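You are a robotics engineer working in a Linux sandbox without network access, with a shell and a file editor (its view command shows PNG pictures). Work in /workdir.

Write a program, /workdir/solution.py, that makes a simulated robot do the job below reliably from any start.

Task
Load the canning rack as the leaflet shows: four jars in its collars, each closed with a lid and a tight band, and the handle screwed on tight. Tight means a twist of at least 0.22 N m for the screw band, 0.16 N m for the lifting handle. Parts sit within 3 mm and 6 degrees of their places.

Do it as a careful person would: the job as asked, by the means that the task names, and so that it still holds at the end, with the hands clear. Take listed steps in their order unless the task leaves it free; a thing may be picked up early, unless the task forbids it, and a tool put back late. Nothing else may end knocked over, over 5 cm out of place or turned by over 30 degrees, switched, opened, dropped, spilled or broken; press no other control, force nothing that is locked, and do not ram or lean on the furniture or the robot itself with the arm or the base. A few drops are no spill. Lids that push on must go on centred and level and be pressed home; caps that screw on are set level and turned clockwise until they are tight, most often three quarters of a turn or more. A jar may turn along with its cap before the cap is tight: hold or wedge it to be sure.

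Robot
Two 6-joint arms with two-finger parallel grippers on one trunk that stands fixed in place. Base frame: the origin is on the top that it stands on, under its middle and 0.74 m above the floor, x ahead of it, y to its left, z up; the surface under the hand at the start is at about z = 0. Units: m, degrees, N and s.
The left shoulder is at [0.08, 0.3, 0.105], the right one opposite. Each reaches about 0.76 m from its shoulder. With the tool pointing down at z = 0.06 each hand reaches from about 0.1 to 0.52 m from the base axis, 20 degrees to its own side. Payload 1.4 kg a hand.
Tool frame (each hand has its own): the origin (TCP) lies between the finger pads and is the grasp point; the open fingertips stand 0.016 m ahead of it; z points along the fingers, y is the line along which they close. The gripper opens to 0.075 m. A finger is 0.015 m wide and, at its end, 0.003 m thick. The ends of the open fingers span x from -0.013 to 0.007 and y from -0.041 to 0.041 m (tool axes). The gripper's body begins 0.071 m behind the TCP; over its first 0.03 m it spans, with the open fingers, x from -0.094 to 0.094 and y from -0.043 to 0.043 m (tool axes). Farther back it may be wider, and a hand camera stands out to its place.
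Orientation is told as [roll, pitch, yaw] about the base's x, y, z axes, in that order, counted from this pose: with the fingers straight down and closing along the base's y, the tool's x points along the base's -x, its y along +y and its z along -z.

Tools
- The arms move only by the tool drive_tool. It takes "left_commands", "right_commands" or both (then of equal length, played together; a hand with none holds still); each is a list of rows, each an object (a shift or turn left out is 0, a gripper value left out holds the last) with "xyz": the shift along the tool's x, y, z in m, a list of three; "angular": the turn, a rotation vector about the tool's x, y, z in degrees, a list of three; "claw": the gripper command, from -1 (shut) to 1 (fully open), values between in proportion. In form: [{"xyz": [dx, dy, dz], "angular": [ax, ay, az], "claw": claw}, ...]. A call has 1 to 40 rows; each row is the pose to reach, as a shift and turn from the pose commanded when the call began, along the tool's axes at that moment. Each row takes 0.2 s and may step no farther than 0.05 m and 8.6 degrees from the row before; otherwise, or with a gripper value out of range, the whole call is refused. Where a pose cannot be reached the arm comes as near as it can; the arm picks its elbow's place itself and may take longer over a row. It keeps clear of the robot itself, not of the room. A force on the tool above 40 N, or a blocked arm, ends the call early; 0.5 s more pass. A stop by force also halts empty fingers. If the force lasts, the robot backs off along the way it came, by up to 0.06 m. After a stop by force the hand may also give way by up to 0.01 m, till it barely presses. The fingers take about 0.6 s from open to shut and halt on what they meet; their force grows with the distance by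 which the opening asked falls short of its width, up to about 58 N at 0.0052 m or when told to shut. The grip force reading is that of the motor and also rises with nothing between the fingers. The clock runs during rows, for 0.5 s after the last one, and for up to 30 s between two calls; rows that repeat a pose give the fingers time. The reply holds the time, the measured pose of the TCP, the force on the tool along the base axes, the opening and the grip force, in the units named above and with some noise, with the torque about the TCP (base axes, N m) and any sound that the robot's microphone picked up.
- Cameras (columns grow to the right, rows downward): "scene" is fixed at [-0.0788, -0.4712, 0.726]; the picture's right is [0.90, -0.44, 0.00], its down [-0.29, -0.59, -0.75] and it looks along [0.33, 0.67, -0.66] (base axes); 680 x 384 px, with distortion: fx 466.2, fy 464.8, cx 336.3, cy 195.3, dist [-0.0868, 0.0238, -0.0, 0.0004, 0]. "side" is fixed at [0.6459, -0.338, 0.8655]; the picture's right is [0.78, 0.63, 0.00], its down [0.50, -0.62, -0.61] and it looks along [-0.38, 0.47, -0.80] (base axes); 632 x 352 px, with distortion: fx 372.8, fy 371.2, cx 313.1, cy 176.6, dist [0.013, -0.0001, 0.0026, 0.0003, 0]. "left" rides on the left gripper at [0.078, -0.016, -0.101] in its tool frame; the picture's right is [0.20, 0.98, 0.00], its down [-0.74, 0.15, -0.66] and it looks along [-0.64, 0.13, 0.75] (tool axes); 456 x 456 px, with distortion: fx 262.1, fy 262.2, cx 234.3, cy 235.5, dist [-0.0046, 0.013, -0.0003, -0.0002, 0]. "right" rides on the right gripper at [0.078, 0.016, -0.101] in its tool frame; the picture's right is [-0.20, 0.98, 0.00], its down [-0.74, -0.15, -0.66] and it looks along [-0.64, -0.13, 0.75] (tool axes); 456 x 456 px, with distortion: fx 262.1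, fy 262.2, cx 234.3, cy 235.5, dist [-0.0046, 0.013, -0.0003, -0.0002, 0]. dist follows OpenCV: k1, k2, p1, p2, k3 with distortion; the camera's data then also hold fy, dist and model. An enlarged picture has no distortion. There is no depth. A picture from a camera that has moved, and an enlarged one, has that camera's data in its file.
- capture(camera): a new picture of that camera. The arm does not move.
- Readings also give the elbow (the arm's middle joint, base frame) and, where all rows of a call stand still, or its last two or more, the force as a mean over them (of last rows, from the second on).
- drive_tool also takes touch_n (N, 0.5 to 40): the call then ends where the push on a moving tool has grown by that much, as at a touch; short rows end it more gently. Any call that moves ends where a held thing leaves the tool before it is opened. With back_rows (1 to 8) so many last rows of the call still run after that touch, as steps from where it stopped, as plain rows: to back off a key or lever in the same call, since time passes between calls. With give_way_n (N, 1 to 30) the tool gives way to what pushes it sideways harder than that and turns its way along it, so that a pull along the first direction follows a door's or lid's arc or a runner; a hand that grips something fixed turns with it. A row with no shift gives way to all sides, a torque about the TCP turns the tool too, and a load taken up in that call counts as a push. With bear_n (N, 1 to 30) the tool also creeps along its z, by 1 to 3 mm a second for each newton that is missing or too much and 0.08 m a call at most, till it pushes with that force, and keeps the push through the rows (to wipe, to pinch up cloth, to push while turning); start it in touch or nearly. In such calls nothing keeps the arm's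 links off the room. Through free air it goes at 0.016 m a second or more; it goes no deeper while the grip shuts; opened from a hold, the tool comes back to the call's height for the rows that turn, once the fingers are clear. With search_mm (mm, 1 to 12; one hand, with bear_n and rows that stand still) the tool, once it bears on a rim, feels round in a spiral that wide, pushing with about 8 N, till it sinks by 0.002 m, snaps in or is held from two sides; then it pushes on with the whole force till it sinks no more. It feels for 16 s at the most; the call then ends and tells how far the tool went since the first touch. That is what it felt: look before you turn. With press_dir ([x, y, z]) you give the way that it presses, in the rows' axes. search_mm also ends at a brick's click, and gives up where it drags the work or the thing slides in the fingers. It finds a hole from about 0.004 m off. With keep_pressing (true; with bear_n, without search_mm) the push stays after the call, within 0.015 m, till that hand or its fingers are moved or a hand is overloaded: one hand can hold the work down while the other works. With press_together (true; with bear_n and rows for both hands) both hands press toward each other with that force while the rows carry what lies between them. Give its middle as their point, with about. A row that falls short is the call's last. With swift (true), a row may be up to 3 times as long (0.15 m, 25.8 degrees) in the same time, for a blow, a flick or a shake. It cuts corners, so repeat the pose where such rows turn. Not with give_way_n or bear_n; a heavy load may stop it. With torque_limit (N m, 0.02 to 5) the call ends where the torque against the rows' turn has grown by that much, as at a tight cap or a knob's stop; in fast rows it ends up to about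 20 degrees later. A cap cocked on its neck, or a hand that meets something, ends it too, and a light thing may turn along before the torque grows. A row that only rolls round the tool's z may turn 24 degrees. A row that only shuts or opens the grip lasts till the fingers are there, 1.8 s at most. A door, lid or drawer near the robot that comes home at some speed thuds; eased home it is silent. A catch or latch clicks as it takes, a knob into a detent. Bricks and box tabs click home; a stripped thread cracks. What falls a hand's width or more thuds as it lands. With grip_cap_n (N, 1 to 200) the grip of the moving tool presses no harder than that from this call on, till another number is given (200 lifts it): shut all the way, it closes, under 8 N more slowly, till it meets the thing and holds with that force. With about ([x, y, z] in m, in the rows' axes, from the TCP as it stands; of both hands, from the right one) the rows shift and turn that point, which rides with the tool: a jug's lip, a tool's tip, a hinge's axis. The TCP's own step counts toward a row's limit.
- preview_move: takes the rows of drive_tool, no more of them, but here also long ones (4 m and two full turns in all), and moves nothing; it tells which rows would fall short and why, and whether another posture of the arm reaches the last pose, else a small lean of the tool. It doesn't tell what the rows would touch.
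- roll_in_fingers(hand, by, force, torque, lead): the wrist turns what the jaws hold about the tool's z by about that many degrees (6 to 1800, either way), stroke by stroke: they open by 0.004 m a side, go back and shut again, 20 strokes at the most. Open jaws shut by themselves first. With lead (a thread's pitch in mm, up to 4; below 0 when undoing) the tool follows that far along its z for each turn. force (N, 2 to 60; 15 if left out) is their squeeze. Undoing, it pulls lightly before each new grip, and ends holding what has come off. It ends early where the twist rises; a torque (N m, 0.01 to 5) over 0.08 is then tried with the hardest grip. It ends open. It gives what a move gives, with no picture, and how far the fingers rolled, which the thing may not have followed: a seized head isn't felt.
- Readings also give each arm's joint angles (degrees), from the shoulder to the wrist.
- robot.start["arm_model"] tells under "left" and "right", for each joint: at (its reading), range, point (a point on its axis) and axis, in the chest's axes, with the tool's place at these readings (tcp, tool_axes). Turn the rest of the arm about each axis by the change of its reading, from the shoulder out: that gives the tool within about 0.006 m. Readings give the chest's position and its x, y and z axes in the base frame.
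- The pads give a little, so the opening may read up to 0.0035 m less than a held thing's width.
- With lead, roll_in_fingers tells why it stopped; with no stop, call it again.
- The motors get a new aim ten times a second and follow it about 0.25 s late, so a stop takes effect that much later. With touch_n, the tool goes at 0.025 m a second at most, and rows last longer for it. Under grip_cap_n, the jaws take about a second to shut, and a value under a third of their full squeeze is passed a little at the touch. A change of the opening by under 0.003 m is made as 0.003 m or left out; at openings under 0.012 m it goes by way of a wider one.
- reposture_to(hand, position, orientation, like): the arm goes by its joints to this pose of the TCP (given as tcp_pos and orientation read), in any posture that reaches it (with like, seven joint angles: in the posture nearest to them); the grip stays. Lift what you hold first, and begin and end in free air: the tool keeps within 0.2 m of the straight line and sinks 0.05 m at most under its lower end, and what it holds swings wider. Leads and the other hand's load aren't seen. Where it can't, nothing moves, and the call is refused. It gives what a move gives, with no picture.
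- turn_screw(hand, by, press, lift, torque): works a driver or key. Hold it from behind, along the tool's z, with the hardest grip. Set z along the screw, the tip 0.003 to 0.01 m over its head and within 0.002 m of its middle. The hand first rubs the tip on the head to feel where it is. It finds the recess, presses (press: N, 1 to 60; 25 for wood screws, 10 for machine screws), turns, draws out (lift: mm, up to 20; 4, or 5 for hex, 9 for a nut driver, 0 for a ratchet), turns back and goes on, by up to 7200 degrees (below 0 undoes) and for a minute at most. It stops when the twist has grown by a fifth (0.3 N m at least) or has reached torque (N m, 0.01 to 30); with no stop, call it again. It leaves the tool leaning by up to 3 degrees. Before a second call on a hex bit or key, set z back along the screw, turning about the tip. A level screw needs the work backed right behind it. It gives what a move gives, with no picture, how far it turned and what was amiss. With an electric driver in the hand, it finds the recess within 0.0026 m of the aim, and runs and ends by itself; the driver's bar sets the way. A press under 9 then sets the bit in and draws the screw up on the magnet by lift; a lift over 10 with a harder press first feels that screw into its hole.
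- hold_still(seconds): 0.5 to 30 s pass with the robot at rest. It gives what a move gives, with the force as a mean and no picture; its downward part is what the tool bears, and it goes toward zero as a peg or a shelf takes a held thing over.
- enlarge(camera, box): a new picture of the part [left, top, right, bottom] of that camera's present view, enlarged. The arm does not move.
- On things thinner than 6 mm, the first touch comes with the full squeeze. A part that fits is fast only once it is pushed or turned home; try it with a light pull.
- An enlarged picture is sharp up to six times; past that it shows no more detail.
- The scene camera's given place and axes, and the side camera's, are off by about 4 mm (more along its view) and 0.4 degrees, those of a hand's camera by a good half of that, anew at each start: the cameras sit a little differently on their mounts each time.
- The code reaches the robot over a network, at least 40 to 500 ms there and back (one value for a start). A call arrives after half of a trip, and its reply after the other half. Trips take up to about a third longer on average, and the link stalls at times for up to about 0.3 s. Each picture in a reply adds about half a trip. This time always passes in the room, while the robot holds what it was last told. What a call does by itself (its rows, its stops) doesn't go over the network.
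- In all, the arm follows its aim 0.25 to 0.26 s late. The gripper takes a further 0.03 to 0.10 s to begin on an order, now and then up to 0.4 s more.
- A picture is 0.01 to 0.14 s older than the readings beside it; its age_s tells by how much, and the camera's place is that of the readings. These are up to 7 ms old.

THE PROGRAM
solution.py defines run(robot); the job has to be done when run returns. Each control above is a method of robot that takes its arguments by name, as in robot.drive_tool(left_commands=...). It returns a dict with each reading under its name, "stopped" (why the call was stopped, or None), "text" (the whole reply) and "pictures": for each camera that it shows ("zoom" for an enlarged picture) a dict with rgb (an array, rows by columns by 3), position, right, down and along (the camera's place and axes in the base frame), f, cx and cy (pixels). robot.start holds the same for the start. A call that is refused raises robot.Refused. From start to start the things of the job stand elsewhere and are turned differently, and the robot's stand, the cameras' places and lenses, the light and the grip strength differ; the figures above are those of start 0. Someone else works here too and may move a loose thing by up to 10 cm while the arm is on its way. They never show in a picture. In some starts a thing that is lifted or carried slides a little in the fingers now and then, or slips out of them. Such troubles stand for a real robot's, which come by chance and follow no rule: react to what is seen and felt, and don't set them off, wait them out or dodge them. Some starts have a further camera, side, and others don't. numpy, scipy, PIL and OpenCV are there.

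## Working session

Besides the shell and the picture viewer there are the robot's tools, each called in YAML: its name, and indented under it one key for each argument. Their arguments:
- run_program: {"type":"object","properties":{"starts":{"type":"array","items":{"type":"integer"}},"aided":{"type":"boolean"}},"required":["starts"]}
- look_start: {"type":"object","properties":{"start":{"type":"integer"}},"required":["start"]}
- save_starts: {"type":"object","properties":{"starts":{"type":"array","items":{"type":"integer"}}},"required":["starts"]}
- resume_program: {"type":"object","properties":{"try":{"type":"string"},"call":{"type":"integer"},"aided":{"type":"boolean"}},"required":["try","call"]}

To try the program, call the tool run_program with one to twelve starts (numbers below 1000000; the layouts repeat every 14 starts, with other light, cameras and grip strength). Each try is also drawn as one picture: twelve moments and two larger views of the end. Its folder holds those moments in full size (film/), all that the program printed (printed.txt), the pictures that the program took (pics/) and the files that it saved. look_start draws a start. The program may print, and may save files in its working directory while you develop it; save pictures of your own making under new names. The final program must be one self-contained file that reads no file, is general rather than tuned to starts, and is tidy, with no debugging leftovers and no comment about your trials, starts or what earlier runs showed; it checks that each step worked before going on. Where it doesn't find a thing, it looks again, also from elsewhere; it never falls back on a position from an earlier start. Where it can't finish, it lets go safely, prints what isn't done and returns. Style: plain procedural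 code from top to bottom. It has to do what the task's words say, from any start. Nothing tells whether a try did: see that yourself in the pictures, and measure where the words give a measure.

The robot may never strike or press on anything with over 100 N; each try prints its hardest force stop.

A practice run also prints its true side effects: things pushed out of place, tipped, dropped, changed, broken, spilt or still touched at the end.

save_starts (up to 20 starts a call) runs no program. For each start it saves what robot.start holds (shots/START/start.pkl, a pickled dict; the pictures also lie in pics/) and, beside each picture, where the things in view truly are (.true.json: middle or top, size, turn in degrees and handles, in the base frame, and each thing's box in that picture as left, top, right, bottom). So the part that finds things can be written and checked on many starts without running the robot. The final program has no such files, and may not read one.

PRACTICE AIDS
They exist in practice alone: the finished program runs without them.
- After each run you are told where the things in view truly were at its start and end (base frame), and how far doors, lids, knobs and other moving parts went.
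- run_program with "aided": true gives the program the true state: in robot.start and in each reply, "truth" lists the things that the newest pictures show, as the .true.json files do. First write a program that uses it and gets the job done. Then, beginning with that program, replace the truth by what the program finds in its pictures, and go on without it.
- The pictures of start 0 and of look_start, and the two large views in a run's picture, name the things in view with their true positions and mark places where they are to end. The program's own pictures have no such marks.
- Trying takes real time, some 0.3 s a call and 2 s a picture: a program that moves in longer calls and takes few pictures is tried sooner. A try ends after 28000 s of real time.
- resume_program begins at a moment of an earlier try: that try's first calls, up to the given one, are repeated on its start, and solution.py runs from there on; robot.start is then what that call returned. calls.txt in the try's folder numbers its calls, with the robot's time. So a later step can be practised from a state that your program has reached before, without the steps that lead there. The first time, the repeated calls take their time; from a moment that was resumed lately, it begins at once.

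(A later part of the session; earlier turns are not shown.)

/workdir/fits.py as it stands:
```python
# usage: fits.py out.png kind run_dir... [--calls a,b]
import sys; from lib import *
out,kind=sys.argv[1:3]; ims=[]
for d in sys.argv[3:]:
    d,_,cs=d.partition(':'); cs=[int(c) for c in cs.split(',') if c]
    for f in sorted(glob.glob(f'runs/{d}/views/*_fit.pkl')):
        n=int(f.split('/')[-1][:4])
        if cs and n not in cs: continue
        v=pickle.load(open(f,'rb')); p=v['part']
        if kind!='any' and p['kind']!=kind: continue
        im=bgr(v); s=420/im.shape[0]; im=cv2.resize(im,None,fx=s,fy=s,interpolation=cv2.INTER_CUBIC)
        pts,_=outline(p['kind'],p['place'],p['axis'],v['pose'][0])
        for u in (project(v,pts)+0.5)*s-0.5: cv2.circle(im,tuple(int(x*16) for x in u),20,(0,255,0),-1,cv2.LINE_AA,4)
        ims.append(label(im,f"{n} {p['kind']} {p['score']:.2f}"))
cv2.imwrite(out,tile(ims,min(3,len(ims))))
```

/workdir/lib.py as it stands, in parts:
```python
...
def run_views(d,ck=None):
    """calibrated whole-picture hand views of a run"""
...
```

```bash
cd /workdir; cat src/p2_vision.py
```

```text
# ---------------------------------------------------------------- pictures

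def make_view(picture, pose):
    """A picture together with its lens and the pose of its camera."""
    lens = np.array([[picture["f"], 0, picture["cx"]], [0, picture.get("fy", picture["f"]), picture["cy"]],
                     [0, 0, 1]], float)
    return {"rgb": np.asarray(picture["rgb"], np.float32), "lens": lens, "pose": pose,
            "dist": np.array(picture.get("dist", np.zeros(5)), float)}


def fixed_view(picture):
    axes = np.stack([picture["right"], picture["down"], picture["along"]], 1)
    return make_view(picture, (np.array(picture["position"], float), Rotation.from_matrix(axes).as_matrix()))


def project(view, points):
    """Pixel positions of points; those behind the camera or far to its side land outside the picture."""
    local = (np.asarray(points) - view["pose"][0]) @ view["pose"][1]
    depth = np.maximum(local[..., 2], 1e-6)
    x, y = np.clip(local[..., 0] / depth, -2, 2), np.clip(local[..., 1] / depth, -2, 2)
    k1, k2, p1, p2, k3 = view["dist"]
    r2 = x * x + y * y
    gain = 1 + r2 * (k1 + r2 * (k2 + r2 * k3))
    u = x * gain + 2 * p1 * x * y + p2 * (r2 + 2 * x * x)
    v = y * gain + 2 * p2 * x * y + p1 * (r2 + 2 * y * y)
    lens = view["lens"]
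    return np.stack([lens[0, 0] * u + lens[0, 2], lens[1, 1] * v + lens[1, 2]], -1)


def sight_lines(view, pixels):
    flat = cv2.undistortPoints(np.asarray(pixels, float).reshape(-1, 1, 2), view["lens"], view["dist"])
    return unit(np.c_[flat.reshape(-1, 2), np.ones(len(flat))]) @ view["pose"][1].T


def on_level(view, pixels, z):
    """Where the sight lines through pixels meet the level z."""
    lines = sight_lines(view, pixels)
    return view["pose"][0] + lines * ((z - view["pose"][0][2]) / lines[:, 2])[:, None]


def sample(image, pixels):
    """The picture's values at pixel positions given as a rows by columns by 2 array."""
    pixels = pixels.astype(np.float32)
    return cv2.remap(image, pixels[..., 0], pixels[..., 1], cv2.INTER_CUBIC, borderMode=cv2.BORDER_REPLICATE)


def in_picture(view, pixels, border=1):
    rows, columns = view["rgb"].shape[:2]
    return np.all((pixels >= border) & (pixels <= np.array([columns, rows]) - 1 - border), -1)


def level_grid(centre, half, step):
    """Points of a level square about centre: rows run along x and columns along y."""
    ticks = np.arange(-round(half / step), round(half / step) + 1) * step
    return np.asarray(centre) + np.stack(np.broadcast_arrays(ticks[:, None], ticks[None, :], 0.0), -1)


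def circle(radius, count):
    angles = np.arange(count) * 2 * np.pi / count
    return radius * np.stack([np.cos(angles), np.sin(angles), 0 * angles], 1)


# ---------------------------------------------------------------- the rack's holes

def find_holes(view, centre, half):
    """Pixel positions of dark dots of the holes' size on the level of the rack's plate."""
    step = 0.0005
    grid = level_grid(at_height(centre, PLATE_TOP), half, step)
    pixels = project(view, grid)
    grey = np.maximum(sample(view["rgb"], pixels).mean(2), 0) + 8
    shade = np.log(grey)
    smooth = cv2.GaussianBlur(shade, (0, 0), 2.2)
    blob = cv2.GaussianBlur(shade, (0, 0), 5.8) - cv2.GaussianBlur(shade, (0, 0), 2.9)
    inside = ndimage.minimum_filter(in_picture(view, pixels), 17, mode="constant")
    inside[:10], inside[-10:], inside[:, :10], inside[:, -10:] = False, False, False, False
    ring = np.round(circle(8.5, 12)).astype(int)
    down, across = np.mgrid[-7:8, -7:8]
    dots = []
    for row, column in zip(*np.nonzero((blob == ndimage.maximum_filter(blob, 9)) & (blob > 0.05) & inside)):
        around = np.sort(smooth[row + ring[:, 0], column + ring[:, 1]])
        if around[0] - smooth[row, column] < 0.3:
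            continue
        light, dark = np.exp(around[3]), np.exp(smooth[row, column])
        patch = grey[row - 7:row + 8, column - 7:column + 8]
        weight = np.clip(0.75 - (patch - dark) / (light - dark), 0, 0.5) * (np.hypot(down, across) < 7.2)
        shift = np.array([(weight * down).sum(), (weight * across).sum(), 0]) / weight.sum()
        dots.append(grid[row, column] + shift * step)
    return project(view, np.array(dots).reshape(-1, 3))


def grow_lattice(points, seed, side):
    """Number the points that lie on the square lattice through seed with this side, growing outward."""
    mapping = np.array([[side[0], -side[1], seed[0]], [side[1], side[0], seed[1]], [0, 0, 1]])
    for reach, slack in ((1.5, 0.2), (2.5, 0.2), (4, 0.2), (6, 0.2), (9, 0.17), (16, 0.14), (16, 0.1)):
        exact = cv2.perspectiveTransform(points[None], np.linalg.inv(mapping))[0]
        index = np.round(exact)
        good = (np.hypot(*(exact - index).T) < slack) & (np.hypot(*index.T) < reach)
        design = np.c_[index[good], np.ones(good.sum())]
        if good.sum() < 3 or np.linalg.matrix_rank(design) < 3:
            return np.zeros(len(points), bool), index
        mapping = np.vstack([np.linalg.lstsq(design, points[good], rcond=None)[0].T, [0, 0, 1]])
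        if good.sum() >= 14 and np.linalg.svd(index[good] - index[good].mean(0))[1][1] > 4:
            mapping = cv2.findHomography(index[good], points[good])[0]
        if mapping is None or abs(np.linalg.det(mapping)) < 1e-9:
            return np.zeros(len(points), bool), index
    return good, index


def hole_is_hidden(places, eye):
    """Whether holes (in the rack's frame) are missing or hidden from the eye by the boss or a collar."""
    hidden = (np.abs(places[:, :2]).max(1) > HOLE_PITCH * HOLE_ROWS / 2) | (np.hypot(*places[:, :2].T) < BOSS_RADIUS)
    at_rim = places + (eye - places) * (COLLAR_TOP - PLATE_TOP) / (eye[2] - PLATE_TOP)
    for collar in collar_places((np.zeros(3), np.eye(3))):
        foot, rim = np.hypot(*(places - collar)[:, :2].T), np.hypot(*(at_rim - collar)[:, :2].T)
        hidden |= (np.minimum(foot, rim) < COLLAR_OUTER) & (np.maximum(foot, rim) > COLLAR_INNER)
    return hidden


def collar_places(rack):
    corners = np.array([[1, 1, 0], [-1, 1, 0], [-1, -1, 0], [1, -1, 0]]) * COLLAR_OFFSET
    return rack[0] + corners @ rack[1].T


def solve_camera(view, points, pixels, guess):
    """The camera pose that sees points at pixels, and the median error in pixels."""
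    shift, axes = invert(guess)
    spin, shift = cv2.Rodrigues(axes)[0], shift.reshape(3, 1).copy()
    keep = np.ones(len(points), bool)
    for _ in range(3):
        _, spin, shift = cv2.solvePnP(points[keep], pixels[keep], view["lens"], view["dist"], spin, shift, True)
        pose = invert((shift.ravel(), turn(spin.ravel())))
        error = np.hypot(*(project({**view, "pose": pose}, points) - pixels).T)
        keep = error < max(3 * np.median(error), 0.15)
    return pose, np.median(error)


def sight_rack(view, centre, half, known=None, trusted=True):
    """The rack's pose as this view has it, from the holes near centre; None if they do not tell.

    The pose has all six freedoms, so that it shows the error of the camera's pose as well. An earlier
    pose settles which of the four like sides is which and, if trusted, a count of the rows left in doubt.
    """
    pixels = find_holes(view, centre, half)
    if len(pixels) < 10:
        return None
    points = on_level(view, pixels, PLATE_TOP)[:, :2]
    gaps, near = cKDTree(points).query(points, 4)
    misfit = np.abs(gaps[:, 1:3] / HOLE_PITCH - 1).max(1)
    seeds = np.argsort(misfit + 0.1 * np.abs(gaps[:, 3] / HOLE_PITCH - 1))[:12]
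    good, index = max((grow_lattice(points, points[k], points[near[k, 1]] - points[k]) for k in seeds),
                      key=lambda fit: fit[0].sum())
    if good.sum() < 10:
        return None
    points, pixels = points[good], pixels[good]
    lattice = np.c_[index[good] * HOLE_PITCH, np.full(len(points), PLATE_TOP)]
    affine = np.linalg.lstsq(np.c_[lattice[:, :2], np.ones(len(points))], points, rcond=None)[0]
    rough = at_height(affine[2], 0), turn(UP * np.arctan2(affine[0, 1], affine[0, 0]))
    eye, error = solve_camera(view, lattice, pixels, compose(invert(rough), view["pose"]))
    found = compose(view["pose"], invert(eye))
    if error > 0.6 or found[1][2, 2] < np.cos(np.radians(12)) or abs(found[0][2]) > 0.04:
        return None
    choices = []
    for i in np.arange(-HOLE_ROWS, HOLE_ROWS) + 0.5:
        for j in np.arange(-HOLE_ROWS, HOLE_ROWS) + 0.5:
            middle = np.array([i, j, 0]) * HOLE_PITCH
            if (np.abs(lattice - middle).max(1) > HOLE_PITCH * HOLE_ROWS / 2).sum() > 3:
                continue
            place = found[0] + found[1] @ middle
            misses = hole_is_hidden(lattice - middle, eye[0] - middle).sum()
            moved = known is None or not trusted or np.hypot(*(place - known[0])[:2]) > HOLE_PITCH / 2
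            choices.append((misses + 3.5 * moved, misses, place))
    choices.sort(key=lambda choice: choice[0])
    if not choices or choices[0][1] > 0.15 * len(lattice) or (choices[1:] and choices[1][0] - choices[0][0] < 3):
        return None
    quarters = [found[1] @ turn(UP * k * np.pi / 2) for k in range(4)]
    axes = max(quarters, key=lambda m: m[:, 0] @ (np.eye(3) if known is None else known[1])[:, 0])
    return choices[0][2], axes


def levelled(pose):
    return at_height(pose[0], 0), turn(UP * np.arctan2(pose[1][1, 0] - pose[1][0, 1], pose[1][0, 0] + pose[1][1, 1]))



# ---------------------------------------------------------------- outlines

def edges_of(view):
    """The picture's thin edges, as unit vectors at twice the angle of their normals; faint ones shorter."""
    if "edges" not in view:
        blur = np.clip(view["lens"][0, 0] / 350, 1.0, 2.2)
        shade = cv2.GaussianBlur(np.log(view["rgb"] + 20), (0, 0), blur)
        slope = cv2.Sobel(shade, -1, 1, 0, scale=blur / 8) + 1j * cv2.Sobel(shade, -1, 0, 1, scale=blur / 8)
        doubled = (slope ** 2).sum(2)
        size, normal = np.sqrt(np.abs(doubled)), np.exp(0.5j * np.angle(doubled))
        pixels = np.dstack(np.meshgrid(np.arange(size.shape[1]), np.arange(size.shape[0])))
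        across = np.dstack([normal.real, normal.imag])
        ridge = (size >= sample(size, pixels + across)) & (size > sample(size, pixels - across))
        edges = normal ** 2 * ridge * np.clip(size / 0.06, 0, 1) * np.abs(across).max(2) ** -1
        view["edges"] = np.dstack([edges.real, edges.imag]).astype(np.float32)
    return view["edges"]


def edge_support(view, points, tangents, slack):
    """For each point of an outline: about 1 if an edge runs along it within slack pixels, else about 0."""
    field = cv2.GaussianBlur(edges_of(view), (0, 0), slack) * np.float32(np.sqrt(2 * np.pi) * slack)
    pixels = project(view, points)
    way = project(view, points + 1e-4 * tangents) - pixels
    doubled = np.exp(2j * np.arctan2(way[..., 0], -way[..., 1]))
    found = np.stack([ndimage.map_coordinates(field[..., k], [pixels[..., 1], pixels[..., 0]], order=1) for k in (0, 1)])
    return np.clip(found[0] * doubled.real + found[1] * doubled.imag, -1, 1)


def outline(kind, places, axes, eye):
    """Points and tangents of the outline that a part shows the eye, for arrays of its place and axis."""
    angles = (np.arange(32) + 0.5) * np.pi / 16
    marks = [(height, radius, np.cos(angle), np.sin(angle), 0, 0) for height, radius, low, high in RIMS[kind]
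             for angle in angles[::1 if radius > 0.012 else 2] if low <= np.cos(angle) <= high]
    for low, first, high, last in FLANKS.get(kind, []):
        marks += [(low + part * (high - low), first + part * (last - first), 0, side, 1, (last - first) / (high - low))
                  for part in np.linspace(0, 1, int((high - low) / 0.006) + 3) for side in (-1, 1)]
    height, radius, cosine, sine, flank, slope = np.array(marks).T[..., None]
    axes = np.asarray(axes)[..., None, :]
    middles = np.asarray(places)[..., None, :] + height * axes
    along = ((middles - eye) * axes).sum(-1, keepdims=True)
    off = middles - eye - along * axes
    grazing = np.clip((slope * along - radius) / np.linalg.norm(off, axis=-1, keepdims=True), -1, 1)
    cosine, sine = np.where(flank, grazing, cosine), np.where(flank, sine * np.sqrt(1 - grazing ** 2), sine)
    outward = cosine * unit(off) + sine * np.cross(axes, unit(off))
    return middles + radius * outward, np.where(flank, axes + slope * outward, np.cross(axes, outward))


def hand_mask(view):
    """Which pixels of a hand camera's picture show the hand itself or what it holds."""
    if "mask" not in view:
        mask = np.zeros(view["rgb"].shape[:2], np.uint8)
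        own = {**view, "pose": camera_mount(view["hand"], np.zeros(17))}
        half = view["opening"] / 2
        corners = [(FINGER_CORNERS + [0, half, 0]) * [1, side, 1] for side in (-1, 1)]
        corners.append(np.array([[x, y, -0.058] for x in (0.007, -0.5) for y in (-0.1, 0.1)] + [[0.007, 0, -0.09]]))
        if view["held"]:
            corners.append(outline(view["held"]["kind"], view["held"]["place"], view["held"]["axis"], own["pose"][0])[0])
        for each in corners:
            cv2.fillConvexPoly(mask, cv2.convexHull(project(own, each).astype(np.int32)), 1)
        view["mask"] = ndimage.distance_transform_edt(mask == 0) < 0.04 * view["lens"][0, 0]
    return view["mask"]


def lookup(view, image, points):
    """An image's values at the pixels where the view has these points; zero outside the picture."""
    pixels = project(view, points)
    return ndimage.map_coordinates(image, [pixels[..., 1] + 0.5, pixels[..., 0] + 0.5], order=0, prefilter=False)


def outline_score(view, kind, places, axes, slack):
    """The mean support of a part's outline; what the view cannot see of it counts for nothing."""
    points, tangents = outline(kind, places, axes, view["pose"][0])
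    return (edge_support(view, points, tangents, slack) * lookup(view, ~hand_mask(view), points)).mean(-1)


def climb(score, count, pixels, least_slack=1.0):
    """The values, count of them, at which score(values, slack) is highest, and that score.

    The search goes from coarse to fine; a value of one stands for a move of about that many pixels.
    """
    ticks = np.stack(np.meshgrid(*[np.arange(-2, 3)] * count), -1).reshape(-1, count)
    values, scale = np.zeros(count), 1.0
    while scale * pixels > 0.15 * least_slack:
        scores = score(values + scale * ticks, max(least_slack, 1.2 * scale * pixels))
        values = values + scale * ticks[scores.argmax()]
        scale /= 2
    return values, scores.max()


def fit_part(view, part, shifts=np.eye(3)[:2], depth=False, swings=(), pivot=0.0, doubt=0.004):
    """The part fitted to the view from a guess that is off by doubt at most, with its score.

    It may move along shifts, with depth also toward the camera, and swing about the point pivot up its axis.
    """
    kind, axis = part["kind"], part["axis"]
    sight = part["place"] + axis * RIMS[kind][0][0] - view["pose"][0]
    pixel = np.linalg.norm(sight) / view["lens"][0, 0]
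    step = max(1.5 * pixel, doubt / 4)
    shifts = np.array([step * shift for shift in shifts] + [0.012 * sight] * depth).reshape(-1, 3)
    swings = np.reshape(swings, (-1, 3)) * step / 0.05

    def placed(values):
        turned = unit(axis + values[..., len(shifts):] @ swings)
        return part["place"] + values[..., :len(shifts)] @ shifts + (axis - turned) * pivot, turned

    values, score = climb(lambda values, slack: outline_score(view, kind, *placed(values), slack),
                          len(shifts) + len(swings), step / pixel, max(1.0, 0.0003 / pixel))
    return {**part, **dict(zip(("place", "axis"), placed(values))), "score": score}


def fit_resting(view, part, depth=False):
    """fit_part for a part that stands or lies on something level."""
    if part["axis"][2] > 0.5:
        return fit_part(view, part, depth=depth)
    return fit_part(view, part, swings=np.cross(UP, part["axis"]), pivot=LENGTH[part["kind"]] / 2)


def fit_held(view, part, closing):
    """fit_part for a round part that may have slid between the fingers or, if flat, tipped about their line."""
    level, height, flat = unit(np.cross(closing, UP)), GRIPS[part["kind"]]["height"], part["kind"] != "jar"
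    ahead, down, tip = np.mgrid[-0.008:0.009:0.002, -0.004:0.021:0.002, -0.4 * flat:0.4 * flat + 0.01:0.08].reshape(3, -1, 1)
    axes = unit(part["axis"] + tip * level)
    places = part["place"] + ahead * level - down * UP + (part["axis"] - axes) * height
    scores = outline_score(view, part["kind"], places, axes, 5) - (np.abs(ahead) + np.abs(down) + 0.04 * np.abs(tip))[:, 0]
    slid = max((fit_part(view, {**part, "place": places[k], "axis": axes[k]}, depth=True, swings=[level] * flat, pivot=height)
                for k in np.argsort(-scores)[:2]), key=lambda fit: fit["score"])
    plain = fit_part(view, part, depth=True)
    return slid if slid["score"] > plain["score"] + (0.12 if flat else 0.04) else plain


def fit_knob(view, handle, shifts, doubt=0.01):
    """The handle, seen from its top, shifted to where the view has its knob."""
    return {**fit_part(view, {**handle, "kind": "knob"}, shifts, doubt=doubt), "kind": "handle"}


def fit_socket(view, handle, swings):
    """The handle, seen from its top, swung about its knob to where the view has its socket."""
    length = HANDLE_LENGTH - KNOB_MIDDLE
    axes = unit(handle["axis"] + np.mgrid[-0.024:0.024:0.0005, -0.005:0.005:0.0005].reshape(2, -1).T @ swings / length)
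    places = handle["place"] + (handle["axis"] - axes) * length
    best = outline_score(view, "socket", places, axes, 1.5).argmax()
    guess = {**handle, "kind": "socket", "place": places[best], "axis": axes[best]}
    return {**fit_part(view, guess, [], False, swings / 4, length, 0), "kind": "handle"}


def upright(kind, place):
    return {"kind": kind, "place": np.asarray(place, float), "axis": UP}


# ---------------------------------------------------------------- colours and finding parts

def chroma_of(view):
    """Log ratios of red to green and of green to blue."""
    shade = np.log(cv2.GaussianBlur(view["rgb"], (0, 0), 1.2) + 8)
    return shade[..., :2] - shade[..., 1:]


def bench_chroma(views):
    """The commonest warm chroma in these views, which is the bench's."""
    chroma = np.concatenate([chroma_of(view)[~hand_mask(view)][::7] for view in views])
    counts, first, second = np.histogram2d(*chroma.T, [np.arange(0, 0.6, 0.01), np.arange(0.18, 1, 0.01)])
    row, column = np.unravel_index(ndimage.gaussian_filter(counts, 3).argmax(), counts.shape)
    return np.array([first[row], second[column]]) + 0.005


def colours_of(view, bench):
    """Masks of the colours that tell the parts apart, judged against the bench's chroma."""
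    red, yellow = np.moveaxis(chroma_of(view) - bench, 2, 0)
    hue = red - 0.35 * yellow
    grey = cv2.GaussianBlur(view["rgb"].mean(2), (0, 0), 1.2)
    free = ~hand_mask(view)
    glare = view["rgb"][..., 0] > 238
    wood = free & (hue < 0.08) & (hue > -0.07 - 0.07 * glare) & (yellow > -0.1) & (yellow < 0.45)
    light = np.median(grey[wood]) if wood.any() else 128
    return {"wood": wood & (grey > 0.25 * light), "red": free & (hue > 0.25), "ruddy": free & (hue > 0.12),
            "gold": free & (hue < -0.065) & (yellow > -0.2), "dark": free & (grey < 0.5 * light) & (yellow < 0.05),
            "grey": free & (yellow < -0.12) & (hue < 0.1)}


def share(view, mask, places, offsets):
    """For each place, the share of the points at these offsets from it that have the mask's colour."""
    return lookup(view, mask, np.asarray(places)[..., None, :] + offsets).mean(-1)


def has_colour(view, colours, kind, places):
    """Whether an upright part standing at each of these places fits the colours that the view has there."""
    if kind == "jar":
        return share(view, colours["red"], places, np.r_[circle(0.014, 8) + UP * 0.055, circle(0.014, 8) + UP * 0.03]) > 0.4
    if kind == "lid":
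        return share(view, colours["gold"], places, np.r_[circle(0.017, 10), circle(0.005, 6)] + UP * 0.004) > 0.6
    return share(view, colours["gold"], places, circle(0.0225, 16) + UP * 0.014) > 0.45


def level_places(view, z, stride):
    """Points of the level z behind every stride-th pixel, up to 65 degrees off the vertical."""
    rows, columns = np.nonzero(~hand_mask(view)[::stride, ::stride])
    lines = sight_lines(view, stride * np.c_[columns, rows])
    lines = lines[lines[:, 2] < -np.cos(np.radians(65))]
    return view["pose"][0] + lines * ((z - view["pose"][0][2]) / lines[:, 2:])


def best_fits(view, kind, places, axes):
    """Fits from the best of these guesses that lie apart from each other."""
    found = []
    scores = outline_score(view, kind, places, axes, 1.6) if len(places) else np.zeros(0)
    while len(scores) and scores.max() > 0.225 and len(found) < 8:
        best = scores.argmax()
        found.append(fit_resting(view, {"kind": kind, "place": places[best], "axis": axes[best]}))
        scores[np.linalg.norm(places - places[best], axis=1) < LENGTH.get(kind, 0.015) + 0.02] = 0
    return [part for part in found if part["score"] > LEAST_SCORE[kind]]


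def find_round_parts(view, colours):
    found = []
    for kind, z in (("jar", 0), ("lid", PEDESTAL_TOP), ("lid", 0), ("band", 0)):
        top = UP * RIMS[kind][0][0]
        places = level_places(view, z + top[2], 2) - top
        places = places[has_colour(view, colours, kind, places)]
        found += best_fits(view, kind, places, np.tile(UP, (len(places), 1)))
    return found


def find_fallen_jars(view, colours, standing):
    """Jars that lie on their sides, away from the parts that are clearly seen standing."""
    middles = np.unique(np.round(level_places(view, RADIUS["jar"], 2) / 0.002) * 0.002, axis=0)
    middles = middles[share(view, colours["ruddy"], middles, circle(0.019, 10)) > 0.85]
    for part in standing:
        middles = middles[(np.hypot(*(middles - part["place"])[:, :2].T) > 0.045) | (part["score"] < 0.5)]
    middles = middles[::len(middles) // 300 + 1]
    axes = np.tile(circle(1, 48), (len(middles), 1))
    return best_fits(view, "fallen jar", np.repeat(middles, 48, 0) - axes * LENGTH["fallen jar"] / 2, axes)


def colours_along(view, colours, sockets, axes):
    """For lying handles: the shares of grey and of dark along the shaft, and of bench on either side of it."""
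    shaft = np.linspace(0.005, 0.075, 8)[:, None] * axes[..., None, :]
    aside = 0.015 * np.cross(UP, axes)[..., None, :]
    return [share(view, colours[name], sockets, shaft + side * aside)
            for name, side in (("grey", 0), ("dark", 0), ("wood", -1), ("wood", 1))]


def find_handle(view, colours):
    """The handle lies on its black knob and its socket; its axis runs from the socket to the knob."""
    knobs = level_places(view, KNOB_RADIUS, 3)
    knobs = knobs[(share(view, colours["dark"], knobs, circle(0.007, 8)) > 0.7)
                  & (share(view, colours["dark"], knobs, circle(0.026, 12)) < 0.55)]
    axes = unit(circle(1, 120) + UP * 0.06)
    sockets = knobs[:, None] - axes * (HANDLE_LENGTH - KNOB_MIDDLE)
    grey, _, *sides = colours_along(view, colours, sockets, axes)
    fitting = (grey > 0.6) & (np.add(*sides) > 0.6)
    found = []
    for handle in best_fits(view, "handle", sockets[fitting], np.broadcast_to(axes, sockets.shape)[fitting]):
        _, dark, *sides = colours_along(view, colours, handle["place"], handle["axis"])
        if handle["score"] > 0.55 or (dark < 0.3 and min(sides) > 0.2):
            found.append(handle)
    return found
```

```bash
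cd /workdir; python3 fits.py tmp/a.png jar 042_start38:96,112,132,162,234,244; python3 - <<'E'
from lib import *
w,D,vs=run_views('042_start38')
print([v['name'] for v in vs][20:45])
E
```

```text
['042_start38:053_right', '042_start38:057_right', '042_start38:061_right', '042_start38:067_left', '042_start38:071_left', '042_start38:075_left', '042_start38:079_left', '042_start38:082_left', '042_start38:086_left', '042_start38:100_right', '042_start38:102_right', '042_start38:105_right', '042_start38:118_right', '042_start38:134_right', '042_start38:137_right', '042_start38:149_right', '042_start38:165_right', '042_start38:168_right', '042_start38:182_right', '042_start38:199_right', '042_start38:210_right', '042_start38:213_right', '042_start38:215_right', '042_start38:231_right', '042_start38:245_right']
```

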